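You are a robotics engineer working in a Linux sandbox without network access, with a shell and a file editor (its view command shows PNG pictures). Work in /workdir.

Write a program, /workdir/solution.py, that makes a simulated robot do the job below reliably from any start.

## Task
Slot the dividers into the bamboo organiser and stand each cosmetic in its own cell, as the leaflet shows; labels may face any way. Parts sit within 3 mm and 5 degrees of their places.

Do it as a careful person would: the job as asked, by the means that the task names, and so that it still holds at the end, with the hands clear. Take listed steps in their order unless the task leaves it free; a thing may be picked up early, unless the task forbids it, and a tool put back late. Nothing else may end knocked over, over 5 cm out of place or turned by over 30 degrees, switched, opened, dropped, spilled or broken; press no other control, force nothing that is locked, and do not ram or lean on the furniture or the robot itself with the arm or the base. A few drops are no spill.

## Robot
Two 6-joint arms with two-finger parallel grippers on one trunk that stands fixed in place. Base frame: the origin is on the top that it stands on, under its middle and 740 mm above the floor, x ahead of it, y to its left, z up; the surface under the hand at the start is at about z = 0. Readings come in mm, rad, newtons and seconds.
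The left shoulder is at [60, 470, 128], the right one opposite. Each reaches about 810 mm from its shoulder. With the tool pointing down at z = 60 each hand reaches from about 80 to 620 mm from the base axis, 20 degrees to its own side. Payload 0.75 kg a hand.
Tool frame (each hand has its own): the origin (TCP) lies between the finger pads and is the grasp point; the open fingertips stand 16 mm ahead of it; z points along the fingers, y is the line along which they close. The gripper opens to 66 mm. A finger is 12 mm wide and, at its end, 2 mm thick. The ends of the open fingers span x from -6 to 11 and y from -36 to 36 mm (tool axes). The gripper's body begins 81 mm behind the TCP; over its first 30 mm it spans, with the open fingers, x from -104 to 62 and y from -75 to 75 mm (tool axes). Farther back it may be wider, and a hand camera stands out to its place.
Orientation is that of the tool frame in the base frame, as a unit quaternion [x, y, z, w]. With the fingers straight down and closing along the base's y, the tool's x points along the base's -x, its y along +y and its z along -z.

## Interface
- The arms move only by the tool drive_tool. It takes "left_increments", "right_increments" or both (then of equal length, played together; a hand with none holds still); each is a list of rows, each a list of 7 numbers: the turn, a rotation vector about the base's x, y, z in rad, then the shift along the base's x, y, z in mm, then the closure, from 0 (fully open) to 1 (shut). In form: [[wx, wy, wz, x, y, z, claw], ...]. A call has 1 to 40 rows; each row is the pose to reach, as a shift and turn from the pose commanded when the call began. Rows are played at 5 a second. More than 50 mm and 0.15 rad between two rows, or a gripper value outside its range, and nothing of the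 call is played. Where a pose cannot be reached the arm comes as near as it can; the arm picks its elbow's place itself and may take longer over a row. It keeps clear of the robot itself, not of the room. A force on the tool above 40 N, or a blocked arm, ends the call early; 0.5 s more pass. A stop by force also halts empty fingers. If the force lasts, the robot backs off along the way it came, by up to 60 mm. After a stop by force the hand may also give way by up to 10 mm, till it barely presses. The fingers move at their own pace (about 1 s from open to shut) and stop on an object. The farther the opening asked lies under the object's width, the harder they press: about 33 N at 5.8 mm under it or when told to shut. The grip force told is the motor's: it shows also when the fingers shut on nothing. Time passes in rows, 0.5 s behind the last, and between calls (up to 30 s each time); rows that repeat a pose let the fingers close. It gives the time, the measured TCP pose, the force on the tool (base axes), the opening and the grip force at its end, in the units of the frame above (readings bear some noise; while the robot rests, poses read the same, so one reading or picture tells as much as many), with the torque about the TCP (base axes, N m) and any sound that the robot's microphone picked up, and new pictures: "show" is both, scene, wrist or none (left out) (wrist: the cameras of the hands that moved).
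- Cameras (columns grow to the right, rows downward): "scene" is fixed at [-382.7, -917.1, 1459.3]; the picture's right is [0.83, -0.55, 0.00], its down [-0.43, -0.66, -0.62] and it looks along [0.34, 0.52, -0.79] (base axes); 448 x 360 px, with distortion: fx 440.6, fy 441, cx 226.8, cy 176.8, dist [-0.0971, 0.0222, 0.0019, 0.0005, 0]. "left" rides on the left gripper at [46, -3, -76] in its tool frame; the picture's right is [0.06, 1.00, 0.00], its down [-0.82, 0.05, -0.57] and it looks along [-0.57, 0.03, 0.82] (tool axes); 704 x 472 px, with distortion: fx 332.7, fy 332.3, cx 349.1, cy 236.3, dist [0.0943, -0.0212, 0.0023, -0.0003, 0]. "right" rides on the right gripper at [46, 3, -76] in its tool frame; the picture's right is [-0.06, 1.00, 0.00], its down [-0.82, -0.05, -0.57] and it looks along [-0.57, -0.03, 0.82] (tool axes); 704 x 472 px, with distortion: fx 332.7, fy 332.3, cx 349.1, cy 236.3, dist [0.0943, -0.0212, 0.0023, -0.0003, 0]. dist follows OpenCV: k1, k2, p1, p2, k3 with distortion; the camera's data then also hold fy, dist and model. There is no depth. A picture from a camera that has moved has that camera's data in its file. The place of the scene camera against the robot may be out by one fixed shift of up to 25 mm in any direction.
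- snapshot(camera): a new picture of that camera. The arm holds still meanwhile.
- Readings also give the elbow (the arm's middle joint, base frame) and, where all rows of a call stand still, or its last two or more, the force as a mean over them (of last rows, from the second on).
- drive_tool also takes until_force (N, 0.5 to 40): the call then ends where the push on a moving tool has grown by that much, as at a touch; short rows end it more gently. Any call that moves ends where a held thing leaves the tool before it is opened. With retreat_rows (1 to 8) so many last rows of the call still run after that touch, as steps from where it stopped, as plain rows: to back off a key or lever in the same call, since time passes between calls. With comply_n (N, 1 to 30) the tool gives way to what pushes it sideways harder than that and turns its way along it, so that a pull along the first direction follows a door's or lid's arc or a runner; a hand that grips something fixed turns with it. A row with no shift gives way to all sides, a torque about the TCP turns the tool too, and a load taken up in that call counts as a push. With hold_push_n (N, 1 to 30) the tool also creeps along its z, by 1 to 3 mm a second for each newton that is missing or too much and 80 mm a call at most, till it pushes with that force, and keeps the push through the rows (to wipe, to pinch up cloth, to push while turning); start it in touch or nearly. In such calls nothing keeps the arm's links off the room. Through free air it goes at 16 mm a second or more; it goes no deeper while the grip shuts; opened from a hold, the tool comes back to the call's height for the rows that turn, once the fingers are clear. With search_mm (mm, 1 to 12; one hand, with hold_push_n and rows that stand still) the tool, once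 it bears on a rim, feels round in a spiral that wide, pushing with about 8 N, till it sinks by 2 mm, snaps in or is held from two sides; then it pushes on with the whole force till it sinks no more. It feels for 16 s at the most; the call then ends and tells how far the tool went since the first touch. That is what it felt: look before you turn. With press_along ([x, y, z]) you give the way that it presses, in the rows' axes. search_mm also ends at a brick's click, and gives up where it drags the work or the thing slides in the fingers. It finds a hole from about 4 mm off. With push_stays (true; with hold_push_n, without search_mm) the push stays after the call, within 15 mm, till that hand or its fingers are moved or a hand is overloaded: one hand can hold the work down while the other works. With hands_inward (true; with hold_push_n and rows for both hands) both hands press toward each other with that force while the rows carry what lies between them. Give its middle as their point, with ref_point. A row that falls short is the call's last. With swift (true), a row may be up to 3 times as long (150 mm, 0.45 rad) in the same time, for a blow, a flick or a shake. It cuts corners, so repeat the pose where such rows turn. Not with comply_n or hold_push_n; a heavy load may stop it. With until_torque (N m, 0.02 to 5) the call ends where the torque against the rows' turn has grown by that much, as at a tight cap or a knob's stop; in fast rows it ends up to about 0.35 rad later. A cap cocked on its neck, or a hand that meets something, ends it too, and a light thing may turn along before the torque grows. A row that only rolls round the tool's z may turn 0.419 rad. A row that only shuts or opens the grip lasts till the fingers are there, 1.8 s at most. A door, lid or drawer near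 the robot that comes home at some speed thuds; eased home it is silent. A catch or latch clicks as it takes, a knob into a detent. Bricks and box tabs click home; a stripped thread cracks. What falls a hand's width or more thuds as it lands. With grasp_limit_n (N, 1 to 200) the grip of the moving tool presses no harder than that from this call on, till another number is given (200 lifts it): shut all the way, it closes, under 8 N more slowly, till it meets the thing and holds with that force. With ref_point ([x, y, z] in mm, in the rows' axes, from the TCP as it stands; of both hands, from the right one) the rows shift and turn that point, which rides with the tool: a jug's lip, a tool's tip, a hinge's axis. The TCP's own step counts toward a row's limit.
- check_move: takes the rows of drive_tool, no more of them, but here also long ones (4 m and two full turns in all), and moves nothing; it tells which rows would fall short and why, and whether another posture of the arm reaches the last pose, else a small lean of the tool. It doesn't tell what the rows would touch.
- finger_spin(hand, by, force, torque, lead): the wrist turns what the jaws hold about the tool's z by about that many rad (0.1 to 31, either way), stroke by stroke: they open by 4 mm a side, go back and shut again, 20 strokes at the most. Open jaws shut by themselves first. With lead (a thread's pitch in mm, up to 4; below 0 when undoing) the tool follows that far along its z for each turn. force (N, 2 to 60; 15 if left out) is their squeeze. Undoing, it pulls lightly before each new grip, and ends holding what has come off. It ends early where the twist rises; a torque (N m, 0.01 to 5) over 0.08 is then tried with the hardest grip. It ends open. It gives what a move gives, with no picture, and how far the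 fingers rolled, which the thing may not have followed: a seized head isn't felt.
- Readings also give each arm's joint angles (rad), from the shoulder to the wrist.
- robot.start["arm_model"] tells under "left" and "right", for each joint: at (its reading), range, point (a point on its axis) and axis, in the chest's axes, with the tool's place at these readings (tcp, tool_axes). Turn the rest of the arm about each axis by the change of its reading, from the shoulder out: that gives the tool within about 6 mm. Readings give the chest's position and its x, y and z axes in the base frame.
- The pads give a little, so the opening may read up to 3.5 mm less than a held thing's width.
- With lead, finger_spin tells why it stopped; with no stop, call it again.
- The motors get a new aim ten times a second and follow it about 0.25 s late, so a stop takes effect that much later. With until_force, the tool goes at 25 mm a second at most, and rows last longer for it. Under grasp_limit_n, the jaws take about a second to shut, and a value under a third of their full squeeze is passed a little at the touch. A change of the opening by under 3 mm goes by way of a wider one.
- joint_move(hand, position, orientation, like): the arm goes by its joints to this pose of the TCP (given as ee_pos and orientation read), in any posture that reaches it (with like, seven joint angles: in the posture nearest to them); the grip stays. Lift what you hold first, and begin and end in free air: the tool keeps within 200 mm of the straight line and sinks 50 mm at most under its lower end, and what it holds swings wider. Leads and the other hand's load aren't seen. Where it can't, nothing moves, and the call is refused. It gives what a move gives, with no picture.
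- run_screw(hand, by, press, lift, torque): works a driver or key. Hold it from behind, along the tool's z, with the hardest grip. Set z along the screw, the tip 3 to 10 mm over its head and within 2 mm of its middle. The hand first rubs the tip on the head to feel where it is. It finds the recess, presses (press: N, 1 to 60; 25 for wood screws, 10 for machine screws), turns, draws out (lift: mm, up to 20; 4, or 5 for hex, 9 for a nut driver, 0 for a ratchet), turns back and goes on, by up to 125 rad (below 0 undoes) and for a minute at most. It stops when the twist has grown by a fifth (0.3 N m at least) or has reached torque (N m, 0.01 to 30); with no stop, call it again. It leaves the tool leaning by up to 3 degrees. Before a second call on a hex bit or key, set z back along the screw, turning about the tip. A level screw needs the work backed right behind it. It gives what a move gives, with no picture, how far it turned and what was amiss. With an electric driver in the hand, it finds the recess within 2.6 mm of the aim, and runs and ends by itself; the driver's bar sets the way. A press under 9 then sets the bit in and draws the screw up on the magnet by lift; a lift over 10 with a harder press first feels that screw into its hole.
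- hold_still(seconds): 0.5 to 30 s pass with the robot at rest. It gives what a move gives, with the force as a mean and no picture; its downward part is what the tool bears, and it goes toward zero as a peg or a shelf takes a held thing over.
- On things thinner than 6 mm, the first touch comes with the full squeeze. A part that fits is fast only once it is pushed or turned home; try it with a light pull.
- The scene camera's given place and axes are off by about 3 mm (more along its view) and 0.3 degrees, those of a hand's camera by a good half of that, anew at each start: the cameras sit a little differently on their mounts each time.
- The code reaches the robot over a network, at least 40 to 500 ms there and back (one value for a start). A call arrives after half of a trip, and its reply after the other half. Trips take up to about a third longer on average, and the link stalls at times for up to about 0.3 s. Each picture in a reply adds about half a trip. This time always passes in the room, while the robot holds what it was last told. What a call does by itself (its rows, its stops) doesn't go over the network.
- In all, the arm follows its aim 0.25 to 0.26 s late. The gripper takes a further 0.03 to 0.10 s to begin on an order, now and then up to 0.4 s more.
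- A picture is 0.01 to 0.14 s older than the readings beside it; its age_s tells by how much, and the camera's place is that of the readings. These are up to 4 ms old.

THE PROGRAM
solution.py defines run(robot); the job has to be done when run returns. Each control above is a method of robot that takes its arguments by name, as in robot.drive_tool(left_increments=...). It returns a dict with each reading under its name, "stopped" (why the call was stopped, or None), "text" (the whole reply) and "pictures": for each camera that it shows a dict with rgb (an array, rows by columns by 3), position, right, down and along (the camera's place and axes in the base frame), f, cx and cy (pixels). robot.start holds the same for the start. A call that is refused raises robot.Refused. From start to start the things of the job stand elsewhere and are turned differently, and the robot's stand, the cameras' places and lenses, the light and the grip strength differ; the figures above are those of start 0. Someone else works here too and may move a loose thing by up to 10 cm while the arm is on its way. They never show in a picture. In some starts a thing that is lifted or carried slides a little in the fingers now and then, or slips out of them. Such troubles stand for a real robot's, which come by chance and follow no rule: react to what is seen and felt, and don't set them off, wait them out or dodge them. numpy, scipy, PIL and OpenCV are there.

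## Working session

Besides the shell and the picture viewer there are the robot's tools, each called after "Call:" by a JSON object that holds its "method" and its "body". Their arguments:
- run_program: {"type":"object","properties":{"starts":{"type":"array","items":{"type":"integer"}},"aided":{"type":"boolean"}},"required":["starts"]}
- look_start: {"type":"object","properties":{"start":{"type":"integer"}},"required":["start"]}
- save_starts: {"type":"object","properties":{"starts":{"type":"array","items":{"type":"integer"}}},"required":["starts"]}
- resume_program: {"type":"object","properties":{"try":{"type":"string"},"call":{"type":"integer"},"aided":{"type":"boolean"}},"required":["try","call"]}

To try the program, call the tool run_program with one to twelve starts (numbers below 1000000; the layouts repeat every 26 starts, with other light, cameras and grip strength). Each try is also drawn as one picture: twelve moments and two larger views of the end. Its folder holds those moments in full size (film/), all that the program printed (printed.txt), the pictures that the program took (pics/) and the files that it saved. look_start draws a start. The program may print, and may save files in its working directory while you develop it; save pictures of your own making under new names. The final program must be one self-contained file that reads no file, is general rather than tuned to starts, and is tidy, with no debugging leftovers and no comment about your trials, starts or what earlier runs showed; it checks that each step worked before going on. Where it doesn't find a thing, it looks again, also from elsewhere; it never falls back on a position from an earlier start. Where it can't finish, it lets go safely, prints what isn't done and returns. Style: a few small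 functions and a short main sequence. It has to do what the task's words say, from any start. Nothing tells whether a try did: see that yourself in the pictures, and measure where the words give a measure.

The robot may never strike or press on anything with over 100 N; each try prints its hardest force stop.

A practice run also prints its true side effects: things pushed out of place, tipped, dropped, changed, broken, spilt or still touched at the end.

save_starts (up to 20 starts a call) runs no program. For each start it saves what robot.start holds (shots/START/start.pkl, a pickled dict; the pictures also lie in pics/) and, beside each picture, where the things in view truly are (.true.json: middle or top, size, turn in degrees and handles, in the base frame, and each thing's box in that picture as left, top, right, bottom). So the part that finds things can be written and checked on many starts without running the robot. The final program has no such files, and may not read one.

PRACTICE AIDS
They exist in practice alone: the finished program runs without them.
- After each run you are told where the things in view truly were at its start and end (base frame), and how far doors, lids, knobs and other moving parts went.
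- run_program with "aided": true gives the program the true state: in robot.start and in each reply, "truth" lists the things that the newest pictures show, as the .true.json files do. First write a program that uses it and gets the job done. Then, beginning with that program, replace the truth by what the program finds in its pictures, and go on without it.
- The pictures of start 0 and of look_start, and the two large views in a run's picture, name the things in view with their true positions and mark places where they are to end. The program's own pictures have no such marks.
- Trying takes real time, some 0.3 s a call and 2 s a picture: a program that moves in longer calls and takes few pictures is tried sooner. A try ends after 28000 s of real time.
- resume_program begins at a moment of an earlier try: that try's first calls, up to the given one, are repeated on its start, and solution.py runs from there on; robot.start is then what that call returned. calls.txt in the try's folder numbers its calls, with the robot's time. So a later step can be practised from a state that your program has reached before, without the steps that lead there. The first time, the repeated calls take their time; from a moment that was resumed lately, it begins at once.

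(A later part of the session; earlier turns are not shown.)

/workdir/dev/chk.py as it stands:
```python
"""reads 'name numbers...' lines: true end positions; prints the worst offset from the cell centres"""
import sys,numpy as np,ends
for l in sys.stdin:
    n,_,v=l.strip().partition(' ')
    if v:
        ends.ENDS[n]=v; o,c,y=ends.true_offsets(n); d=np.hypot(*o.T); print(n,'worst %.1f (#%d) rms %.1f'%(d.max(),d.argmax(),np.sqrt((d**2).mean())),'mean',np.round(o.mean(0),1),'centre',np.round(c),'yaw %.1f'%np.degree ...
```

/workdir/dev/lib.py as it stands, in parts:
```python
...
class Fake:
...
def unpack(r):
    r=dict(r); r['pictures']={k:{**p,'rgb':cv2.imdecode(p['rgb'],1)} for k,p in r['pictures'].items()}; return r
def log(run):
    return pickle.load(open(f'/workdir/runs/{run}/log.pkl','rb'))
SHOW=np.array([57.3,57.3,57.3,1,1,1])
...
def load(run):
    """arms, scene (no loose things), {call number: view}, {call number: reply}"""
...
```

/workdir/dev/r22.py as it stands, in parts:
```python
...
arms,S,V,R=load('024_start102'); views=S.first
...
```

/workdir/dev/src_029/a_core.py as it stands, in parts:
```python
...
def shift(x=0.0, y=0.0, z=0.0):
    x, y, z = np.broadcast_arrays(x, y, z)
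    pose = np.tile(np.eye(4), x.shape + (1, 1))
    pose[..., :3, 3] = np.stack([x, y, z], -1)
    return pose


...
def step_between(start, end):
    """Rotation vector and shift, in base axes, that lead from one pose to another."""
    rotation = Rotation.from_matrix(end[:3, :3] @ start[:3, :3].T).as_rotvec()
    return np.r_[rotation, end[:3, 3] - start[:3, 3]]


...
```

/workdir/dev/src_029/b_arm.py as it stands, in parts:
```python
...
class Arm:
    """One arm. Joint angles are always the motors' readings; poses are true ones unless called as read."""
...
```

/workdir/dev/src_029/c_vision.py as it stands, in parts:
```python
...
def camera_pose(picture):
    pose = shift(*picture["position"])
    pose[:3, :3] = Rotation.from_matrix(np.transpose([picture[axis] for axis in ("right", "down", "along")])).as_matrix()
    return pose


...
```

Call:
{"method": "run_program", "body": {"starts": [241,242,243,244]}}

```text
start 241: the program ran to its end; ended at 1217 s after 589 calls; force stops 0; side effects: none; picture: runs/035_start241/film.png
truly, at the start (base frame, mm): long divider middle [203.0, 313.0, 26.0], turned -90.0 degrees; long divider middle [257.0, 313.0, 26.0], turned -90.0 degrees; short divider middle [311.0, 313.0, 26.0], turned -90.0 degrees; short divider middle [365.0, 313.0, 26.0], turned -90.0 degrees; short divider middle [419.0, 313.0, 26.0], turned -90.0 degrees; primer bottle middle [203.0, -242.0, 58.0], turned -166.0 degrees; face mist middle [446.0, 48.0, 62.0], turned 73.0 degrees; lip gloss middle [347.0, -247.0, 57.0], turned -90.0 degrees; kabuki brush middle [178.0, 122.0, 54.0], turned 111.0 degrees; red lipstick middle [455.0, -4.0, 46.0], turned 53.0 degrees; pink lipstick middle [327.0, -190.0, 46.0],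 turned 25.0 degrees; orange lipstick middle [225.0, -106.0, 46.0], turned -34.0 degrees; blush stick middle [334.0, -332.0, 35.0], turned 82.0 degrees; blue nail varnish middle [303.0, -69.0, 45.0], turned -77.0 degrees; green nail varnish middle [67.0, -133.0, 37.0], turned 108.0 degrees; yellow nail varnish middle [392.0, -265.0, 45.0], turned 124.0 degrees
truly, at the end (base frame, mm): long divider middle [274.0, 71.0, 34.0], turned 90.0 degrees; long divider middle [318.0, 71.0, 34.0], turned 90.0 degrees; short divider middle [296.0, 115.0, 34.0], turned 180.0 degrees; short divider middle [296.0, 71.0, 34.0], turned 180.0 degrees; short divider middle [296.0, 27.0, 34.0], turned 179.0 degrees; primer bottle middle [340.0, 138.0, 66.0], turned -135.0 degrees; face mist middle [340.0, 93.0, 70.0], turned 43.0 degrees; lip gloss middle [339.0, 50.0, 65.0], turned -75.0 degrees; kabuki brush middle [339.0, 5.0, 62.0], turned -86.0 degrees; red lipstick middle [296.0, 137.0, 54.0], turned 67.0 degrees; pink lipstick middle [296.0, 94.0, 54.0], turned -158.0 degrees; orange lipstick middle [294.0, 50.0, 54.0], turned -35.0 degrees; blush stick middle [294.0, 6.0, 51.0], turned -143.0 degrees; blue nail varnish middle [253.0, 138.0, 53.0], turned -47.0 degrees; green nail varnish middle [251.0, 94.0, 53.0], turned 108.0 degrees; yellow nail varnish middle [250.0, 50.0, 53.0], turned -56.0 degrees
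Done.
calls 589 pics 165 cpu 125 real 1756

start 242: the program ran to its end; ended at 1390 s after 599 calls; force stops 0; side effects: none; picture: runs/035_start242/film.png
truly, at the start (base frame, mm): long divider middle [203.0, 213.0, 26.0], turned -90.0 degrees; long divider middle [257.0, 213.0, 26.0], turned -90.0 degrees; short divider middle [311.0, 213.0, 26.0], turned -90.0 degrees; short divider middle [365.0, 213.0, 26.0], turned -90.0 degrees; short divider middle [419.0, 213.0, 26.0], turned -90.0 degrees; primer bottle middle [335.0, -394.0, 58.0], turned -162.0 degrees; face mist middle [433.0, 95.0, 62.0], turned 92.0 degrees; lip gloss middle [347.0, -347.0, 57.0], turned -90.0 degrees; kabuki brush middle [151.0, -369.0, 46.0], turned -50.0 degrees; red lipstick middle [243.0, -153.0, 46.0], turned 9.0 degrees; pink lipstick middle [350.0, -177.0, 46.0], turned 179.0 degrees; orange lipstick middle [146.0, -179.0, 38.0], turned 92.0 degrees; blush stick middle [406.0, -53.0, 43.0], turned -176.0 degrees; blue nail varnish middle [405.0, -318.0, 45.0], turned -94.0 degrees; green nail varnish middle [87.0, -28.0, 37.0], turned 75.0 degrees; yellow nail varnish middle [124.0, -108.0, 37.0], turned -128.0 degrees
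truly, at the end (base frame, mm): long divider middle [316.0, -32.0, 34.0], turned 89.0 degrees; long divider middle [272.0, -32.0, 34.0], turned 89.0 degrees; short divider middle [295.0, 11.0, 34.0], turned 180.0 degrees; short divider middle [294.0, -33.0, 34.0], turned -1.0 degrees; short divider middle [293.0, -77.0, 34.0], turned -1.0 degrees; primer bottle middle [340.0, 33.0, 66.0], turned -178.0 degrees; face mist middle [337.0, -11.0, 70.0], turned 61.0 degrees; lip gloss middle [337.0, -55.0, 65.0], turned -46.0 degrees; kabuki brush middle [337.0, -98.0, 62.0], turned -141.0 degrees; red lipstick middle [295.0, 34.0, 54.0], turned 143.0 degrees; pink lipstick middle [293.0, -9.0, 54.0], turned 14.0 degrees; orange lipstick middle [293.0, -54.0, 54.0], turned -89.0 degrees; blush stick middle [292.0, -97.0, 51.0], turned 108.0 degrees; blue nail varnish middle [250.0, 35.0, 53.0], turned 71.0 degrees; green nail varnish middle [251.0, -9.0, 53.0], turned -60.0 degrees; yellow nail varnish middle [249.0, -54.0, 53.0], turned -129.0 degrees
Done.
calls 599 pics 165 cpu 141 real 2025

start 243: the program ran to its end; ended at 1289 s after 563 calls; force stops 0; side effects: none; picture: runs/035_start243/film.png
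truly, at the start (base frame, mm): long divider middle [253.0, 263.0, 26.0], turned -90.0 degrees; long divider middle [307.0, 263.0, 26.0], turned -90.0 degrees; short divider middle [361.0, 263.0, 26.0], turned -90.0 degrees; short divider middle [415.0, 263.0, 26.0], turned -90.0 degrees; short divider middle [469.0, 263.0, 26.0], turned -90.0 degrees; primer bottle middle [454.0, 65.0, 58.0], turned 174.0 degrees; face mist middle [482.0, -126.0, 62.0], turned 132.0 degrees; lip gloss middle [397.0, -297.0, 57.0], turned -90.0 degrees; kabuki brush middle [234.0, -402.0, 46.0], turned -109.0 degrees; red lipstick middle [245.0, 8.0, 46.0], turned 96.0 degrees; orange lipstick middle [364.0, -361.0, 38.0], turned -99.0 degrees; blush stick middle [420.0, -362.0, 35.0], turned 127.0 degrees; blue nail varnish middle [82.0, -74.0, 37.0], turned -159.0 degrees; green nail varnish middle [158.0, 95.0, 37.0], turned -79.0 degrees; yellow nail varnish middle [174.0, -33.0, 37.0], turned 55.0 degrees; bamboo organiser middle [345.0, 18.0, 28.0], turned -90.0 degrees
truly, at the end (base frame, mm): long divider middle [367.0, 20.0, 34.0], turned 90.0 degrees; long divider middle [323.0, 20.0, 34.0], turned 90.0 degrees; short divider middle [346.0, 63.0, 34.0], turned 0.0 degrees; short divider middle [345.0, 21.0, 34.0], turned 0.0 degrees; short divider middle [345.0, -23.0, 34.0], turned 0.0 degrees; primer bottle middle [389.0, 86.0, 66.0], turned 174.0 degrees; face mist middle [389.0, 43.0, 70.0], turned 146.0 degrees; lip gloss middle [389.0, -1.0, 65.0], turned -75.0 degrees; kabuki brush middle [389.0, -44.0, 62.0], turned -79.0 degrees; red lipstick middle [345.0, 87.0, 54.0], turned 110.0 degrees; pink lipstick middle [344.0, 42.0, 54.0], turned 110.0 degrees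; orange lipstick middle [345.0, -2.0, 54.0], turned -10.0 degrees; blush stick middle [344.0, -45.0, 51.0], turned -69.0 degrees; blue nail varnish middle [301.0, 86.0, 53.0], turned -10.0 degrees; green nail varnish middle [301.0, 42.0, 53.0], turned -140.0 degrees; yellow nail varnish middle [302.0, -1.0, 53.0], turned -125.0 degrees
Done.
calls 563 pics 144 cpu 114 real 1869

start 244: the program ran to its end; ended at 1934 s after 929 calls; force stops 0; side effects: none; picture: runs/035_start244/film.png
truly, at the start (base frame, mm): long divider middle [203.0, 313.0, 26.0], turned -90.0 degrees; long divider middle [257.0, 313.0, 26.0], turned -90.0 degrees; short divider middle [311.0, 313.0, 26.0], turned -90.0 degrees; short divider middle [365.0, 313.0, 26.0], turned -90.0 degrees; short divider middle [419.0, 313.0, 26.0], turned -90.0 degrees; primer bottle middle [502.0, -192.0, 50.0], turned -99.0 degrees; face mist middle [344.0, 196.0, 62.0], turned 47.0 degrees; lip gloss middle [347.0, -247.0, 57.0], turned -90.0 degrees; kabuki brush middle [180.0, -260.0, 54.0], turned 42.0 degrees; red lipstick middle [223.0, -358.0, 38.0], turned 54.0 degrees; pink lipstick middle [412.0, -77.0, 46.0], turned -169.0 degrees; orange lipstick middle [87.0, 140.0, 38.0], turned -109.0 degrees; blush stick middle [430.0, 30.0, 43.0], turned -127.0 degrees; blue nail varnish middle [305.0, -330.0, 37.0], turned 8.0 degrees; green nail varnish middle [95.0, -100.0, 14.0], turned -91.0 degrees; yellow nail varnish middle [215.0, -157.0, 45.0], turned -145.0 degrees
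truly, at the end (base frame, mm): long divider middle [317.0, 75.0, 34.0], turned 88.0 degrees; long divider middle [273.0, 77.0, 34.0], turned -92.0 degrees; short divider middle [298.0, 120.0, 34.0], turned -2.0 degrees; short divider middle [294.0, 32.0, 34.0], turned 178.0 degrees; short divider middle [295.0, 76.0, 34.0], turned -2.0 degrees; primer bottle middle [341.0, 140.0, 66.0], turned -116.0 degrees; face mist middle [339.0, 96.0, 70.0], turned 45.0 degrees; lip gloss middle [338.0, 52.0, 65.0], turned -76.0 degrees; kabuki brush middle [337.0, 9.0, 62.0], turned 69.0 degrees; red lipstick middle [298.0, 142.0, 54.0], turned 156.0 degrees; pink lipstick middle [296.0, 98.0, 54.0], turned -173.0 degrees; orange lipstick middle [294.0, 54.0, 54.0], turned 160.0 degrees; blush stick middle [292.0, 10.0, 51.0], turned -175.0 degrees; blue nail varnish middle [253.0, 144.0, 53.0], turned 157.0 degrees; green nail varnish middle [251.0, 100.0, 53.0], turned 160.0 degrees; yellow nail varnish middle [251.0, 56.0, 53.0], turned 33.0 degrees
Done.
calls 929 pics 240 cpu 179 real 2850
```

```bash
cd /workdir/dev && cat > ends035.txt <<'E'
241 274 71 318 71 296 115 296 71 296 27 340 138 340 93 339 50 339 5 296 137 296 94 294 50 294 6 253 138 251 94 250 50
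242 316 -32 272 -32 295 11 294 -33 293 -77 340 33 337 -11 337 -55 337 -98 295 34 293 -9 293 -54 292 -97 250 35 251 -9 249 -54
243 367 20 323 20 346 63 345 21 345 -23 389 86 389 43 389 -1 389 -44 345 87 344 42 345 -2 344 -45 301 86 301 42 302 -1
244 317 75 273 77 298 120 294 32 295 76 341 140 339 96 338 52 337 9 298 142 296 98 294 54 292 10 253 144 251 100 251 56
E
python chk.py < ends035.txt
cat > r41.py <<'E'
import numpy as np,re,glob,sys
np.set_printoptions(precision=2,suppress=True,linewidth=200)
num=lambda s:np.array(re.findall(r'-?\d+\.?\d*(?:e-?\d+)?',s),float)
R=[]
for f in sorted(glob.glob('/workdir/runs/%s_start*/notes.txt'%sys.argv[1])):
    cur={}; print(f)
    for l in open(f):
        n=l.split(']')[0][1:]; l=l.split('] ',1)[-1]
        for k in 'settled','retracked','low','centred':
            if l.startswith(k): cur[k]=num(l.split(']')[0]); cur[k+'n']=int(n)
        if l.startswith('confirm') and 'retracked' in cur and 'low' not in cur: cur['sure']=num(l[:l.index('[')])[0]
        if l.startswith('PLACED'):
            if 'divider' not in l and 'low' in cur:
                name=l[7:l.index('[')].strip(); cur['p']=num(l[l.index('['):]); R.append(cur)
                print('  %-20s'%name,'set',cur['settled'][3:5],'retr',cur['retracked'][3:5],'low',cur['low'][[0,1,3,4,5]],'sure %.2f'%cur['sure'],'cen',cur['centred'][3:],cur['centredn']-cur['lown'],'P',cur['p'][3:5],'%.1f'%np.hypot(*cur['p'][3:5]))
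            else: print('  ',l.strip()[:100])
            cur={}
        if l.startswith(('offsets','TROUBLE','BLOCKED')): print('  ',l.strip())
A={k:np.array([r[k][3:5] for r in R]) for k in ('settled','retracked','low','centred','p')}
for k,v in A.items(): print(k,v.mean(0),v.std(0))
print('P-centred',(A['p']-A['centred']).mean(0),(A['p']-A['centred']).std(0))
d=np.hypot(*A['p'].T); print([(t,round(float((d>t).mean()),2)) for t in (1,1.25,1.5,2)])
E
python r41.py 035
```

```text
241 worst 2.2 (#6) rms 1.5 mean [-0.7  0.7] centre [296.  71.] yaw 0.0
242 worst 2.1 (#5) rms 1.3 mean [-0.5  0.8] centre [294. -33.] yaw -1.0
243 worst 2.2 (#3) rms 1.2 mean [-0.3  0.5] centre [345.  20.] yaw -0.5
244 worst 1.4 (#8) rms 1.0 mean [-0.6  0.1] centre [295.  76.] yaw -2.6
/workdir/runs/035_start241/notes.txt
   PLACED long divider [ 0.01  0.    0.    0.64  0.01 -0.36]
   PLACED long divider [-0.07 -0.    0.    0.75  0.01 -1.  ]
   PLACED short divider [-0.    0.08  0.   -0.01  0.36 -1.84]
   PLACED short divider [-0.01  0.4  -0.    0.   -0.14 -0.96]
   PLACED short divider [ 0.   -0.    0.   -0.    0.04 -0.64]
  primer               set [0.09 0.01] retr [-0.39 -0.84] low [-0.01 -0.09 -0.08  0.44  2.05] sure 1.08 cen [-0.08  0.44  2.05] 0 P [-0.08  0.02] 0.1
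  face mist            set [-0.44  0.41] retr [ 0.59 -0.08] low [-0.05  0.01  0.54  0.18  1.12] sure 1.02 cen [0.54 0.18 1.12] 0 P [ 0.81 -0.39] 0.9
  lip gloss            set [-0.43  0.1 ] retr [-0.21  0.39] low [ 0.24 -0.13 -0.65  0.44  4.31] sure 0.76 cen [-0.39 -0.03  3.77] 4 P [-0.96  0.91] 1.3
  kabuki brush         set [-0.47  0.56] retr [-0.29  0.86] low [-0.01  0.23  0.41  0.84  3.  ] sure 0.60 cen [-0.21  0.28  2.5 ] 3 P [ 0.14 -0.26] 0.3
  red lipstick         set [0.23 0.49] retr [0.04 0.71] low [0.09 0.09 0.26 1.05 0.87] sure 0.80 cen [-0.14  0.56  1.6 ] 1 P [1.64 0.1 ] 1.6
  red lipstick         set [0.07 0.07] retr [-1.04 -2.12] low [ 0.14  0.14 -1.03 -2.6   2.9 ] sure 0.77 cen [-0.11  0.2   3.46] 2 P [ 0.39 -0.17] 0.4
  pink lipstick        set [0.36 0.58] retr [-0.38  0.44] low [0.18 0.1  0.45 0.49 3.83] sure 1.07 cen [0.02 0.53 3.38] 5 P [-1.33  0.82] 1.6
  pink lipstick        set [0.39 0.63] retr [ 0.91 -0.48] low [ 0.27  0.05  1.09 -0.61  1.46] sure 0.96 cen [ 0.01 -1.27  2.46] 7 P [ 0.75 -2.  ] 2.1
  pink lipstick        set [-0.6  -0.36] retr [-1.78 -0.32] low [-0.26  0.2  -2.54  0.73  1.8 ] sure 0.65 cen [0.05 0.43 2.66] 2 P [ 0.51 -0.71] 0.9
  orange lipstick      set [ 0.48 -0.35] retr [-0.49  0.04] low [-0.16 -0.05 -0.67  0.17  3.32] sure 0.97 cen [0.01 0.31 3.46] 1 P [-0.85  0.48] 1.0
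  blush stick          set [-0.53  0.21] retr [-1.23 -0.22] low [-0.09  0.26 -1.37 -0.18  2.12] sure 0.89 cen [-0.13  0.44  2.5 ] 3 P [-1.08  0.14] 1.1
  blue nail varnish    set [0.13 0.78] retr [-0.1   0.47] low [ 0.06 -0.13 -0.13  0.51  3.32] sure 0.95 cen [-0.13  0.51  3.32] 0 P [0.73 0.46] 0.9
  green nail varnish   set [0.51 0.19] retr [-0.15  0.25] low [ 0.27 -0.07 -0.18 -0.03  2.61] sure 1.13 cen [-0.18 -0.03  2.61] 0 P [-0.32 -0.62] 0.7
  yellow nail varnish  set [0.34 0.56] retr [-0.64  0.52] low [ 0.39  0.03 -0.58  0.58  3.36] sure 1.08 cen [ 0.41 -0.19  1.39] 6 P [-0.82 -0.14] 0.8
   offsets [ 0.74 -0.87 -0.41  0.64  0.5  -0.38  0.13 -0.06 -1.23  0.32  0.86  0.42 -0.62 -0.47 -0.9  -0.19 -0.    0.51 -0.32 -0.41 -1.27  0.29]
/workdir/runs/035_start242/notes.txt
   PLACED long divider [0.06 0.   0.   0.99 0.   0.06]
   PLACED long divider [ 0.05 -0.    0.    0.56 -0.   -0.45]
   PLACED short divider [-0.   -0.03  0.   -0.01 -0.39 -0.45]
   PLACED short divider [ 0.01  0.39  0.   -0.   -0.34 -0.38]
   PLACED short divider [-0.   -0.22 -0.   -0.   -0.14 -0.39]
  primer               set [0.41 0.05] retr [ 0.8  -0.04] low [ 0.05 -0.11  0.91  0.15  1.31] sure 1.08 cen [0.11 0.52 0.44] 2 P [ 0.18 -0.59] 0.6
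  face mist            set [-0.4  -0.59] retr [0.77 0.58] low [ 0.1  -0.09  0.8   0.63  2.75] sure 1.05 cen [-1.72 -0.62  2.64] 7 P [-0.91 -0.73] 1.2
  lip gloss            set [-0.22 -0.3 ] retr [-0.59 -1.05] low [-0.13 -0.12 -1.5  -0.22  2.72] sure 0.77 cen [-0.08  0.37  3.03] 2 P [-0.65 -0.31] 0.7
  kabuki brush         set [ 0.37 -0.28] retr [ 0.35 -0.47] low [-0.18 -0.12  0.45 -0.39  1.75] sure 0.91 cen [ 0.45 -0.39  1.75] 0 P [ 0.32 -1.51] 1.5
  kabuki brush         set [ 0.47 -0.4 ] retr [ 0.05 -0.91] low [-0.3  -0.22 -0.37 -0.39  2.86] sure 0.54 cen [-0.37 -0.39  2.86] 0 P [0.66 0.52] 0.8
  red lipstick         set [-0.37  0.23] retr [-0.29 -0.56] low [-0.17  0.01 -0.09 -0.73  0.49] sure 0.87 cen [0.8  0.47 0.88] 7 P [-0.4  -0.19] 0.4
  pink lipstick        set [ 0.13 -0.11] retr [ 0.65 -0.77] low [-0.06 -0.19  0.68 -0.8   2.57] sure 1.05 cen [-0.49 -0.02  2.86] 1 P [-0.32  0.16] 0.4
  orange lipstick      set [-0.79 -0.08] retr [-0.57 -0.36] low [-0.07  0.06 -0.62 -0.49  1.85] sure 1.02 cen [0.48 0.31 2.88] 5 P [ 0.46 -0.5 ] 0.7
  blush stick          set [0.28 0.67] retr [-0.16  0.05] low [-0.07 -0.06 -0.35 -0.35  1.55] sure 0.67 cen [-0.35 -0.35  1.55] 0 P [-0.05  0.47] 0.5
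  blue nail varnish    set [-0.    0.09] retr [-0.13 -1.  ] low [ 0.23  0.13 -0.39 -1.43  1.53] sure 1.01 cen [-0.55  0.03  3.72] 3 P [-0.28 -0.39] 0.5
  green nail varnish   set [0.47 0.42] retr [0.47 0.32] low [ 0.3  -0.41  0.29  0.21  2.21] sure 1.17 cen [0.29 0.21 2.21] 0 P [ 1.01 -0.26] 1.0
  yellow nail varnish  set [0.54 2.99] retr [0.63 3.32] low [ 1.02  1.08 -0.63  3.88  3.54] sure 1.02 cen [0.02 0.29 2.29] 4 P [ 1.21 -1.15] 1.7
  yellow nail varnish  set [0.23 0.63] retr [0.48 0.95] low [ 0.3  -0.19  0.55  0.96  3.03] sure 1.00 cen [-1.45 -1.41  1.36] 7 P [-1.5  -2.37] 2.8
  yellow nail varnish  set [0.18 0.6 ] retr [0.17 0.78] low [ 0.19 -0.24  0.29  0.83  2.13] sure 0.97 cen [ 0.32 -0.14  2.68] 2 P [ 0.1  -0.79] 0.8
   offsets [-0.81 -1.07  0.26 -0.51  1.07  0.11 -0.75  0.43  0.16 -0.28 -0.22 -0.27  0.83  0.02 -0.11 -0.77  0.93 -0.47  0.63  0.47 -0.16  0.56]
/workdir/runs/035_start243/notes.txt
   PLACED long divider [ 0.06 -0.   -0.    0.76 -0.    0.01]
   PLACED long divider [-0.07 -0.   -0.    0.63  0.    0.06]
   PLACED short divider [-0.   -1.64  0.    0.    0.65 -1.22]
   PLACED short divider [ 0.    0.23 -0.   -0.   -0.88  0.17]
   PLACED short divider [-0.01 -0.55 -0.    0.    0.29 -0.89]
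  primer               set [-0.72 -0.13] retr [-0.41  0.1 ] low [-0.01  0.05 -0.52  0.39  1.94] sure 1.11 cen [0.14 0.03 1.37] 2 P [-0.11  0.14] 0.2
  face mist            set [0.86 1.28] retr [0.53 0.58] low [ 0.23 -0.09  0.41  0.33  0.88] sure 1.03 cen [0.41 0.33 0.88] 0 P [ 0.18 -0.06] 0.2
  lip gloss            set [-0.17 -0.79] retr [ 0.33 -0.03] low [ 0.16 -0.06  0.29 -0.16  4.95] sure 0.81 cen [0.59 0.45 3.34] 7 P [-0.31  0.36] 0.5
  kabuki brush         set [0.15 0.13] retr [-0.02  0.07] low [-0.01 -0.05  0.01 -0.36  3.64] sure 0.58 cen [ 0.01 -0.36  3.64] 0 P [-0.31  0.97] 1.0
  red lipstick         set [-0.45  0.23] retr [ 0.29 -0.16] low [-0.07  0.34  0.35 -0.07  3.12] sure 0.77 cen [ 0.35 -0.07  3.12] 0 P [-0.13  0.62] 0.6
  pink lipstick        set [0.42 0.08] retr [-0.48 -1.07] low [-0.15  0.04 -0.58 -1.23  1.11] sure 1.06 cen [0.01 0.45 1.23] 4 P [-0.13 -0.46] 0.5
  orange lipstick      set [0.22 0.69] retr [-0.11  0.01] low [ 0.1   0.03 -0.04  0.19  0.81] sure 0.90 cen [-0.04  0.19  0.81] 0 P [ 0.19 -0.63] 0.7
  blush stick          set [-0.74 -0.26] retr [-0.61 -0.97] low [ 0.17  0.13 -0.44 -1.21  3.39] sure 0.80 cen [ 0.03 -0.01  3.08] 7 P [-0.75  0.36] 0.8
  blue nail varnish    set [-0.03  0.11] retr [0.36 0.05] low [0.17 0.1  0.56 0.12 1.27] sure 0.97 cen [0.56 0.12 1.27] 0 P [ 0.24 -0.83] 0.9
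  green nail varnish   set [0.41 0.33] retr [ 0.24 -0.92] low [-0.01 -0.14  0.21 -0.88  2.57] sure 1.10 cen [0.2  0.11 2.72] 4 P [-0.12 -0.38] 0.4
  yellow nail varnish  set [-0.37 -0.06] retr [-0.82 -1.15] low [-0.06 -0.02 -0.59 -1.33  0.59] sure 1.09 cen [ 0.33 -0.08  1.82] 5 P [ 0.84 -0.23] 0.9
   offsets [ 0.41  0.14 -0.4   0.15 -0.06  0.46 -0.47 -0.33  0.11 -0.42 -0.1  -0.77 -0.42 -0.2   0.62 -0.05  0.01 -0.66 -0.1   1.29 -0.57  0.77]
/workdir/runs/035_start244/notes.txt
   PLACED long divider [0.11 0.   0.   0.24 0.   0.54]
   PLACED long divider [ 0.11 -0.    0.    0.64 -0.   -0.08]
   PLACED short divider [ 0.01  0.48  0.    0.    0.1  -1.04]
   PLACED short divider [-0.   -0.01 -0.    0.01  0.64 -0.61]
   PLACED short divider [-0.01 -0.23  0.    0.02  0.55  0.26]
  primer               set [-0.2   0.29] retr [-0.25 -0.93] low [-0.3  -0.05  0.01 -0.27  0.7 ] sure 1.06 cen [ 0.01 -0.27  0.7 ] 0 P [-0.15 -0.11] 0.2
  face mist            set [0.23 0.06] retr [-0.41  0.23] low [ 0.15  0.24 -0.45  0.45  2.27] sure 0.95 cen [0.06 0.35 0.43] 2 P [-0.74  0.24] 0.8
  lip gloss            set [-0.03 -0.64] retr [-0.01 -1.53] low [-1.04  0.66 -1.1  -2.53  1.75] sure 0.85 cen [0.14 0.04 3.26] 2 P [1.54 0.65] 1.7
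  lip gloss            set [0.17 0.12] retr [-0.71  0.25] low [ 0.07 -0.04 -0.9   0.23  2.83] sure 0.88 cen [-0.73  0.16  4.  ] 7 P [-1.4  -0.28] 1.4
  kabuki brush         set [ 1.05 -0.22] retr [ 1.28 -0.89] low [ 0.1  -0.29  1.75 -0.81  1.65] sure 0.58 cen [-0.32  0.5   2.01] 1 P [-0.26  0.48] 0.5
  red lipstick         set [-0.41 -0.61] retr [ 0.48 -0.75] low [-0.16  0.3   0.53 -0.46  3.79] sure 0.85 cen [-0.49  0.47  3.35] 7 P [1.47 1.56] 2.1
  red lipstick         set [ 0.07 -0.78] retr [-0.92  0.98] low [-0.04 -0.1  -0.82  1.18  3.78] sure 0.82 cen [-0.17  0.48  1.92] 2 P [0.75 1.97] 2.1
  red lipstick         set [-0.43  0.33] retr [-1.1   1.98] low [-0.02 -0.06 -1.12  2.17  2.47] sure 0.80 cen [-0.29  0.09  2.43] 3 P [-0.25  1.56] 1.6
  red lipstick         set [-0.6  -0.26] retr [-1.37  1.23] low [ 0.11  0.19 -1.5   1.36  1.72] sure 0.91 cen [-0.    0.5   1.57] 2 P [0.67 1.83] 1.9
  pink lipstick        set [0.73 0.08] retr [1.26 0.69] low [ 0.33 -0.34  1.31  1.36  2.62] sure 0.90 cen [-0.75 -0.11  2.09] 7 P [ 0.41 -0.08] 0.4
  orange lipstick      set [-0.54  0.41] retr [-1.5   1.26] low [ 0.16  0.07 -1.48  1.1   2.49] sure 0.92 cen [ 0.09 -0.36  2.65] 2 P [-1.12  0.28] 1.2
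  blush stick          set [ 0.   -0.16] retr [1.65 0.32] low [ 0.1  -0.03  1.61  0.38  2.38] sure 0.90 cen [-0.41 -0.42  2.62] 1 P [-0.7   0.52] 0.9
  blue nail varnish    set [0.15 0.65] retr [0.26 1.04] low [0.24 0.04 0.5  1.29 2.69] sure 1.09 cen [-0.36  0.52  1.81] 7 P [1.06 1.81] 2.1
  blue nail varnish    set [0.06 0.46] retr [0.66 1.88] low [ 0.02 -0.18  0.57  2.06  1.64] sure 0.97 cen [ 0.03 -0.1   1.65] 3 P [-0.4   0.66] 0.8
   PLACED green nail varnish [-0.99 -1.    0.16 -0.14 -0.15  1.3 ]
  green nail varnish   set [0.14 0.02] retr [-1.12  1.09] low [ 0.07  0.15 -1.13  1.03  2.89] sure 0.79 cen [-0.14 -0.08  3.11] 2 P [-0.91  0.54] 1.1
  yellow nail varnish  set [0.56 0.18] retr [1.22 0.78] low [ 0.22 -0.28  1.34  0.74  1.95] sure 1.07 cen [-0.09  0.16  1.55] 4 P [0.22 0.72] 0.8
  red lipstick         set [0.13 0.12] retr [0.43 1.96] low [-0.02 -0.2   0.49  2.17  2.79] sure 0.84 cen [-0.16 -0.41  3.01] 5 P [-1.78  0.55] 1.9
  red lipstick         set [-0.29 -0.61] retr [0.24 1.22] low [ 0.02 -0.06  0.21  1.29  3.08] sure 0.87 cen [0.36 0.1  2.57] 2 P [-1.51  1.41] 2.1
  red lipstick         set [ 0.21 -0.28] retr [0.42 1.48] low [-0.08 -0.22  0.38  1.44  3.14] sure 0.88 cen [-0.37  0.21  2.58] 2 P [-2.33  1.85] 3.0
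  red lipstick         set [0.05 0.24] retr [0.32 2.07] low [-0.14 -0.1   0.33  2.18  3.4 ] sure 0.91 cen [0.16 0.18 3.57] 5 P [-1.35  1.27] 1.9
  red lipstick         set [ 0.65 -0.09] retr [0.88 1.33] low [ 0.12 -0.21  0.99  1.53  2.76] sure 0.85 cen [-0.02 -0.51  2.79] 3 P [-1.79 -0.08] 1.8
  red lipstick         set [-0.41  0.49] retr [-0.35  2.31] low [ 0.26  0.11 -0.06  2.42  2.13] sure 0.95 cen [0.12 0.09 2.35] 6 P [-1.64  1.56] 2.3
  red lipstick         set [ 0.31 -0.63] retr [0.57 0.96] low [-0.16 -0.21  0.56  1.2   1.79] sure 0.81 cen [-0.43  0.2   1.51] 2 P [-1.94  0.74] 2.1
  red lipstick         set [-0.15  0.31] retr [-0.17  1.92] low [-0.02 -0.16 -0.24  1.98  2.31] sure 0.93 cen [ 0.19 -0.19  1.94] 2 P [-0.97  1.03] 1.4
   offsets [-0.6  -0.11 -0.88 -0.36  0.01  1.14  0.25  0.26 -0.82  0.41 -0.52  0.71 -0.86  0.7   0.04  1.13 -0.08  0.21 -0.2   0.77 -0.99  0.89]
settled [0.04 0.14] [0.42 0.56]
retracked [-0.02  0.28] [0.71 1.04]
low [-0.05  0.37] [0.82 1.14]
centred [-0.06  0.06] [0.42 0.4 ]
p [-0.22  0.18] [0.9  0.88]
P-centred [-0.16  0.12] [0.92 0.81]
[(1, 0.44), (1.25, 0.35), (1.5, 0.3), (2, 0.14)]
```

```bash
cd /workdir/dev && export OMP_NUM_THREADS=1 OPENBLAS_NUM_THREADS=1 && grep -E "MOVE red|MOVE blue|gripped red" ../runs/035_start244/notes.txt | cut -c1-170 && awk '/MOVE red/{c++} c==8' ../runs/035_start244/notes.txt | head -24 | cut -c1-170 && cat > r42.py <<'E'
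import numpy as np,re,glob,pickle
from scipy.spatial.transform import Rotation
np.set_printoptions(precision=1,suppress=True,linewidth=220)
num=lambda s:np.array(re.findall(r'-?\d+\.?\d*(?:e-?\d+)?',s),float)
for f in sorted(glob.glob('/workdir/runs/035_start*')):
    calls=pickle.load(open(f+'/log.pkl','rb'))['calls']
    for l in open(f+'/notes.txt'):
        n=int(l.split(']')[0][1:]); l=l.split('] ',1)[-1]
        if l.startswith('low'): a=n; low=num(l.split(']')[0])
        if l.startswith('centred') and n-a>=3:
            side='left' if 'left_increments' in calls[n-1][1] else 'right'
            rs=[c[2] for c in calls[:n] if side+'_increments' in c[1]][-(n-a+1):]
            tips=np.array([np.array(r[side+'_ee_pos'])+Rotation.from_quat(r[side+'_orientation']).apply([0,0,10])-[0,0,0] for r in rs])
            R=[Rotation.from_quat(r[side+'_orientation']) for r in rs]; foot=R[0].inv().apply([0,0,-55])
            tips=tips+np.array([r.apply(foot) for r in R]); m=tips-tips[0]+low[3:]-[0,0,2.2]
            print(side[0],' '.join('(%.1f %.1f %.1f)'%tuple(x) for x in m))
E
python r42.py
```

```text
[365] MOVE red lipstick [('right', 21)] 30.26 [ 220.96 -359.11   -0.  ] [296.94 140.38  16.  ] [ 0. 40. 40.]
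[371] gripped red lipstick 20.50 21.60 [-0.23 -0.02 -0.34 -0.68 -0.09 -1.97]
[394] MOVE red lipstick [('left', 21)] 41.08 [299.83 141.74  16.  ] [298.36 140.19  16.  ] [0. 0. 0.]
[403] gripped red lipstick 21.00 21.60 [-0.05  0.07  0.15  1.02  0.13  0.56]
[421] MOVE red lipstick [('left', 21)] 41.18 [298.06 142.49  16.  ] [297.31 140.52  16.  ] [0. 0. 0.]
[427] gripped red lipstick 21.00 21.60 [ 0.18  0.18  0.34 -0.21  1.63  1.42]
[446] MOVE red lipstick [('left', 21)] 41.17 [296.77 142.06  16.  ] [297.02 140.5   16.  ] [0. 0. 0.]
[453] gripped red lipstick 21.00 21.60 [-0.3  -0.12  0.15  0.79 -0.12  1.11]
[557] MOVE blue nail varnish [('right', 17)] 34.45 [ 303.42 -331.08   -0.  ] [253.49 142.09  16.  ] [ 0. 30. 30.]
[586] MOVE blue nail varnish [('left', 17)] 40.98 [255.36 143.78  16.  ] [254.29 141.97  16.  ] [0. 0. 0.]
[683] MOVE red lipstick [('left', 21)] 32.27 [298.21 142.28  16.  ] [297.54 140.45  16.  ] [ 0. 10. 10.]
[692] gripped red lipstick 21.00 21.60 [ 0.27  0.23 -0.06 -0.48  0.77 -0.2 ]
[712] MOVE red lipstick [('left', 21)] 32.37 [295.26 141.3   16.  ] [297.04 140.75  16.  ] [ 0. 10. 10.]
[718] gripped red lipstick 21.00 21.60 [-0.29  0.29  0.   -0.55  0.58  0.62]
[734] MOVE red lipstick [('left', 21)] 32.47 [295.55 142.1   16.  ] [297.06 140.69  16.  ] [ 0. 10. 10.]
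[741] gripped red lipstick 21.00 21.60 [-0.61 -0.02 -0.01 -0.18  0.42  0.58]
[761] MOVE red lipstick [('left', 21)] 32.66 [294.55 142.59  16.  ] [296.88 140.74  16.  ] [ 0. 10. 10.]
[768] gripped red lipstick 21.00 21.60 [-0.16 -0.21 -0.25 -0.94  0.45  1.78]
[787] MOVE red lipstick [('left', 21)] 32.43 [295.62 142.1   16.  ] [296.98 140.83  16.  ] [ 0. 10. 10.]
[792] gripped red lipstick 21.00 21.60 [-0.1  -0.22  0.26  0.77  0.68  0.86]
[810] MOVE red lipstick [('left', 21)] 32.26 [295.37 140.6   16.  ] [297.16 140.68  16.  ] [ 0. 10. 10.]
[817] gripped red lipstick 20.80 21.60 [-0.39 -0.28 -0.32  0.28 -0.54  1.32]
[843] MOVE red lipstick [('left', 21)] 32.52 [295.11 142.15  16.  ] [296.75 140.59  16.  ] [ 0. 10. 10.]
[849] gripped red lipstick 21.00 21.60 [ 0.02  0.07 -0.12  0.24  0.54 -0.83]
[865] MOVE red lipstick [('left', 21)] 32.42 [295.12 141.41  16.  ] [297.06 140.67  16.  ] [ 0. 10. 10.]
[871] gripped red lipstick 20.80 21.60 [-0.06 -0.14  0.03  0.21  0.    0.96]
[761] MOVE red lipstick [('left', 21)] 32.66 [294.55 142.59  16.  ] [296.88 140.74  16.  ] [ 0. 10. 10.]
[761] route 22 0 [283.66 153.89 240.  ] [283.23 149.71 240.  ]
[764] confirm red lipstick 0.87 0.87 [ 0.    0.    0.   -0.44  0.01 -0.  ]
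[768] gripped red lipstick 21.00 21.60 [-0.16 -0.21 -0.25 -0.94  0.45  1.78]
[769] route 22 0 [287.93 147.43 240.  ] [292.04 143.79 240.  ]
[770] route 22 0 [ 136.47 -116.82  240.  ] [ 133.7  -116.73  240.  ]
[772] in hand red lipstick 0.69 0.65 5 [-0.07 -0.1  -0.02  2.12 -0.11 -0.32] 21.00
[772] watched [ 0.28  0.44  0.39  0.24  2.44 53.66] [-2.   0.9 -3.2]
[773] down [ 0.21  0.26  0.12 -0.18  0.43 41.3 ] [ 1.6 -4.1 -1.8]
[774] down [ 0.06 -0.05  0.08  0.96  0.34 27.69] [ 3.6 -3.9  0. ]
[775] down [ 0.05  0.1   0.01 -0.6   1.68  2.63] [ 0.5 -0.5 -1.2]
[776] settled [-0.22 -0.05 -0.    0.05  0.24  3.  ] [ 0.7 -0.8 -0.4]
[778] retracked [-0.14 -0.1  -0.06  0.32  2.07  3.4 ] [ 0.7 -0.8 -0.4]
[778] confirm red lipstick 0.91 0.91 [-0.   -0.    0.    0.01  0.11  0.  ]
[778] low [-0.14 -0.1  -0.05  0.33  2.18  3.4 ] [ 0.7 -0.8 -0.4]
[783] centred [-0.37 -0.04  0.05  0.16  0.18  3.57] [ 1.8 -1.7 -0.9]
[787] confirm red lipstick 1.01 1.01 [-0.   -0.    0.   -1.35  1.27  0.  ]
[787] PLACED red lipstick [-0.   -0.    0.   -1.35  1.27  0.  ]
r (-0.7 0.4 2.1) (1.8 0.5 2.1) (1.4 0.8 2.1) (1.4 1.0 2.2) (-0.1 0.4 2.2)
l (0.4 0.8 0.8) (-0.1 0.0 1.0) (0.9 -1.0 1.6) (0.6 0.3 0.2)
r (0.5 0.5 1.6) (0.6 0.5 1.2) (-2.0 -1.3 1.0) (-0.3 -1.0 1.6) (0.0 0.7 2.2) (-0.7 0.3 1.4)
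l (1.1 -0.6 -0.7) (0.4 0.3 -0.1) (0.7 -2.0 -0.2) (1.0 -2.9 -0.1) (-0.0 -0.1 -0.0) (-0.1 -0.3 0.1) (0.4 -0.3 0.3) (0.6 -2.2 0.3)
r (-1.4 -0.2 -0.1) (-0.3 1.3 0.5) (-0.8 0.4 0.4) (-1.0 0.0 0.3)
r (-0.6 0.6 1.2) (0.1 -0.3 1.2) (0.1 -0.2 1.2) (-1.7 0.6 1.2) (-2.2 -1.9 1.6) (-0.2 -0.1 2.3) (-0.3 -0.3 -0.6)
l (0.8 0.6 0.5) (1.6 0.2 -0.3) (0.3 1.4 -0.5) (0.3 1.4 1.4) (1.2 0.6 1.9) (2.1 2.8 -0.2) (1.9 -0.4 0.7) (-0.5 0.4 0.3)
r (-0.1 -0.7 -1.7) (0.5 0.7 -1.5) (0.6 0.7 -1.5) (-0.4 -2.2 0.2) (1.2 0.7 0.7) (-0.8 -1.4 -1.5) (0.6 0.5 -1.7) (1.4 0.1 -1.6)
r (-0.6 -0.5 -0.4) (1.0 -0.3 0.4) (-1.6 -1.0 -0.1) (1.2 0.6 0.7) (0.6 -1.0 0.4) (0.7 0.0 0.7)
r (-0.4 -1.4 -0.7) (0.0 0.3 0.4) (-0.1 -0.3 0.5) (-0.6 -0.9 1.6)
r (-0.6 3.9 1.3) (0.5 0.6 -0.4) (-0.2 -2.0 -0.7) (1.1 0.1 -0.1) (0.5 -0.2 -0.1)
r (0.6 1.0 0.8) (-0.6 0.1 0.9) (2.0 -0.4 1.3) (0.9 -1.0 1.2) (1.0 -0.8 1.4) (-0.5 1.7 1.5) (1.1 0.9 1.8) (-1.0 -1.7 -0.9)
r (0.3 -0.2 2.8) (0.1 -1.1 1.2) (1.2 0.8 1.7) (0.0 2.2 1.7) (-0.2 0.9 1.6) (-0.8 0.3 1.6) (2.5 0.8 1.4) (0.7 0.9 1.2)
r (-0.6 -1.2 -1.1) (0.3 0.7 -0.9) (-0.1 0.2 -0.9) (-0.2 0.1 -0.9) (-0.5 -0.4 -1.1)
r (-0.4 -1.2 1.2) (0.9 -0.2 1.6) (-0.8 -0.1 1.0) (0.7 0.1 1.6) (0.0 -0.4 -2.2) (0.2 1.6 0.8) (0.7 -0.7 0.5) (-0.1 -0.1 0.5)
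r (0.2 -0.9 0.4) (-0.7 -0.5 0.3) (-0.4 -2.0 0.3) (-0.4 0.5 0.7) (-0.0 -0.8 0.6)
r (-0.6 -1.3 -1.6) (-0.9 -0.6 -1.4) (-0.7 -1.1 -1.4) (-1.2 -1.4 -1.0) (1.4 0.5 -0.3) (0.2 -0.7 -0.5)
l (-0.9 0.2 0.6) (-0.2 -1.0 1.0) (-0.5 -0.7 1.0) (0.2 -0.1 1.1) (-2.5 1.9 1.1) (-1.8 1.4 1.6) (0.4 -2.6 1.8) (-1.6 0.3 2.0)
r (0.5 -0.5 1.6) (-0.0 2.0 0.4) (1.7 -0.9 1.2) (1.3 0.6 1.6) (1.2 1.0 1.8) (-0.1 0.9 1.7) (0.6 0.2 1.9) (0.1 1.0 1.3)
l (-1.1 2.2 0.3) (0.2 -0.0 0.3) (-0.7 2.4 0.3) (-0.5 1.9 0.5)
r (1.3 1.4 0.4) (0.1 0.2 -0.5) (0.9 1.9 0.2) (1.0 1.6 -0.3) (0.8 1.4 -0.3) (0.7 -1.2 -0.8) (0.9 0.0 -0.5) (0.1 0.6 -0.5)
r (0.5 1.3 0.5) (-0.5 1.3 0.3) (-0.3 -1.0 -0.2) (1.1 1.8 1.3) (1.4 -0.1 1.6) (0.9 1.4 2.2) (-0.5 0.2 -1.0) (0.1 1.1 -0.5)
l (0.6 2.1 -0.6) (0.9 1.7 -0.4) (-0.4 2.0 -0.3) (-0.0 1.3 -0.2)
r (1.3 0.7 -0.3) (1.0 1.5 -0.1) (0.2 -0.2 0.9) (0.5 0.4 1.9) (0.6 0.5 -0.9)
l (0.5 2.2 0.6) (1.1 0.1 0.8) (-0.9 2.0 0.5) (-0.9 2.0 0.6) (1.4 1.3 1.2) (-0.1 1.3 1.1)
l (0.3 2.2 1.2) (-0.2 0.7 1.4) (-0.2 0.9 1.5) (0.6 1.6 1.6) (-0.8 1.5 1.2) (0.1 1.9 1.8)
l (1.0 1.5 0.6) (1.0 0.2 1.0) (0.6 0.5 1.0) (-0.1 1.1 0.9)
l (-0.1 2.4 -0.1) (0.5 1.2 0.4) (-1.0 0.4 0.0) (-0.0 0.9 0.2) (0.1 0.9 0.2) (0.2 0.9 0.2) (-0.1 1.8 0.1)
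```

```bash
cd /workdir/dev && export OMP_NUM_THREADS=1 OPENBLAS_NUM_THREADS=1 && cat > r43.py <<'E'
from lib import *
np.set_printoptions(precision=3)
d=log('035_start244'); F=Fake(unpack(d['start'])); arms=[Arm(F,s) for s in('left','right')]
for n in range(774,788):
    nm,a,r=d['calls'][n-1]
    side=a.get('camera') or ('left' if 'left_increments' in a else 'right')
    A=arms[side=='right']
    if nm=='snapshot':
        T=camera_pose(r['pictures'][side])@inv(A.mount); print(n,nm,side,'from picture',T[:3,3],Rotation.from_matrix(T[:3,:3]).as_quat(),[k for k in r if k!='pictures'],r.get('clock'),r.get('left_ee_pos'))
    else: print(n,nm,side,len(a[side+'_increments']),r['clock'],r['left_ee_pos'],r['left_orientation'],r['left_joint angles'],r['left_finger_gap'])
# statistics: picture pose against the last reply
for run in ('035_start241','035_start242','035_start243','035_start244'):
    d=log(run); F=Fake(unpack(d['start'])); arms=[Arm(F,s) for s in('left','right')]; D={'left':[],'right':[]}; nxt={'left':[],'right':[]}; last={}
    for nm,a,r in d['calls']:
        if nm=='snapshot':
            s=a['camera']; A=arms[s=='right']; T=camera_pose(r['pictures'][s])@inv(A.mount)
            if s in last: D[s].append(step_between(last[s],T)*SHOW)
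        else:
            for s in 'left','right':
                if s+'_increments' in a:
                    T=shift(*r[s+'_ee_pos']); T[:3,:3]=Rotation.from_quat(r[s+'_orientation']).as_matrix(); last[s]=T
    for s in D: print(run,s,len(D[s]),np.median(D[s],0),np.std(D[s],0))
E
python r43.py
```

```text
774 drive_tool left 6 1652.9 [293.7, 146.4, 109.9] [0.953, -0.287, 0.099, 0.007] [1.005, 0.101, 0.0, 1.861, -0.14, 1.023, -2.662] 21.0
775 drive_tool left 8 1655.3 [292.2, 147.8, 84.9] [0.952, -0.289, 0.097, 0.008] [1.004, 0.131, 0.0, 1.915, -0.141, 0.942, -2.653] 21.0
776 drive_tool left 4 1656.9 [292.6, 146.7, 85.2] [0.952, -0.289, 0.099, 0.01] [1.004, 0.131, 0.0, 1.913, -0.141, 0.937, -2.653] 21.0
777 snapshot right from picture [ 136.892 -114.714  179.655] [-0.381  0.913  0.063  0.13 ] ['stopped', 'text', 'taken'] None None
778 snapshot left from picture [292.427 148.684  85.611] [ 0.952 -0.289  0.1    0.01 ] ['stopped', 'text', 'taken'] None None
779 drive_tool left 4 1659.7 [292.2, 145.6, 85.4] [0.952, -0.29, 0.099, 0.013] [1.004, 0.129, 0.0, 1.913, -0.134, 0.934, -2.66] 21.0
780 drive_tool left 4 1661.2 [292.2, 145.8, 85.5] [0.952, -0.29, 0.099, 0.013] [1.004, 0.129, 0.0, 1.915, -0.136, 0.934, -2.658] 21.0
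781 drive_tool left 4 1662.7 [292.8, 146.4, 85.6] [0.952, -0.289, 0.1, 0.012] [1.004, 0.129, 0.0, 1.915, -0.141, 0.934, -2.653] 21.0
782 drive_tool left 4 1664.2 [291.7, 146.4, 85.2] [0.953, -0.288, 0.098, 0.013] [1.004, 0.129, 0.0, 1.915, -0.134, 0.935, -2.653] 21.0
783 drive_tool left 4 1665.7 [292.4, 146.6, 85.8] [0.952, -0.288, 0.099, 0.011] [1.004, 0.129, 0.0, 1.915, -0.14, 0.935, -2.653] 21.0
784 drive_tool left 2 1667.0 [292.7, 146.1, 85.9] [0.952, -0.288, 0.101, 0.013] [1.004, 0.127, 0.0, 1.915, -0.14, 0.932, -2.653] 31.0
785 drive_tool left 9 1669.5 [284.9, 152.7, 137.6] [0.952, -0.287, 0.104, 0.013] [1.014, 0.03, 0.0, 1.857, -0.133, 1.082, -2.66] 31.0
786 snapshot right from picture [ 136.899 -114.714  179.661] [-0.381  0.913  0.063  0.13 ] ['stopped', 'text', 'taken'] None None
787 snapshot left from picture [284.975 154.687 138.053] [ 0.952 -0.287  0.105  0.013] ['stopped', 'text', 'taken'] None None
035_start241 left 82 [-0.03   0.042 -0.021  0.34  -0.187  0.014] [0.123 0.057 0.078 0.564 0.636 0.396]
035_start241 right 83 [ 0.074  0.037  0.037 -0.416  0.028  0.351] [0.158 0.141 0.07  0.578 0.304 0.987]
035_start242 left 77 [-0.025 -0.131 -0.078  0.474  0.131  0.128] [0.129 0.114 0.069 0.595 0.568 0.582]
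035_start242 right 88 [-0.008 -0.037 -0.04  -0.128 -0.189 -0.241] [0.158 0.123 0.058 0.357 0.393 0.669]
035_start243 left 70 [-0.114 -0.027 -0.043  0.53   0.124  0.205] [0.125 0.145 0.056 0.413 0.385 0.626]
035_start243 right 74 [ 0.016  0.022 -0.106 -0.118 -0.296  0.083] [0.135 0.085 0.052 0.292 0.604 0.833]
035_start244 left 125 [ 0.013 -0.066 -0.084 -0.396  1.122  0.307] [0.099 0.062 0.06  0.645 0.792 0.366]
035_start244 right 115 [ 0.112 -0.059  0.033  0.132 -0.308  0.104] [0.144 0.082 0.106 0.666 0.381 0.801]
```

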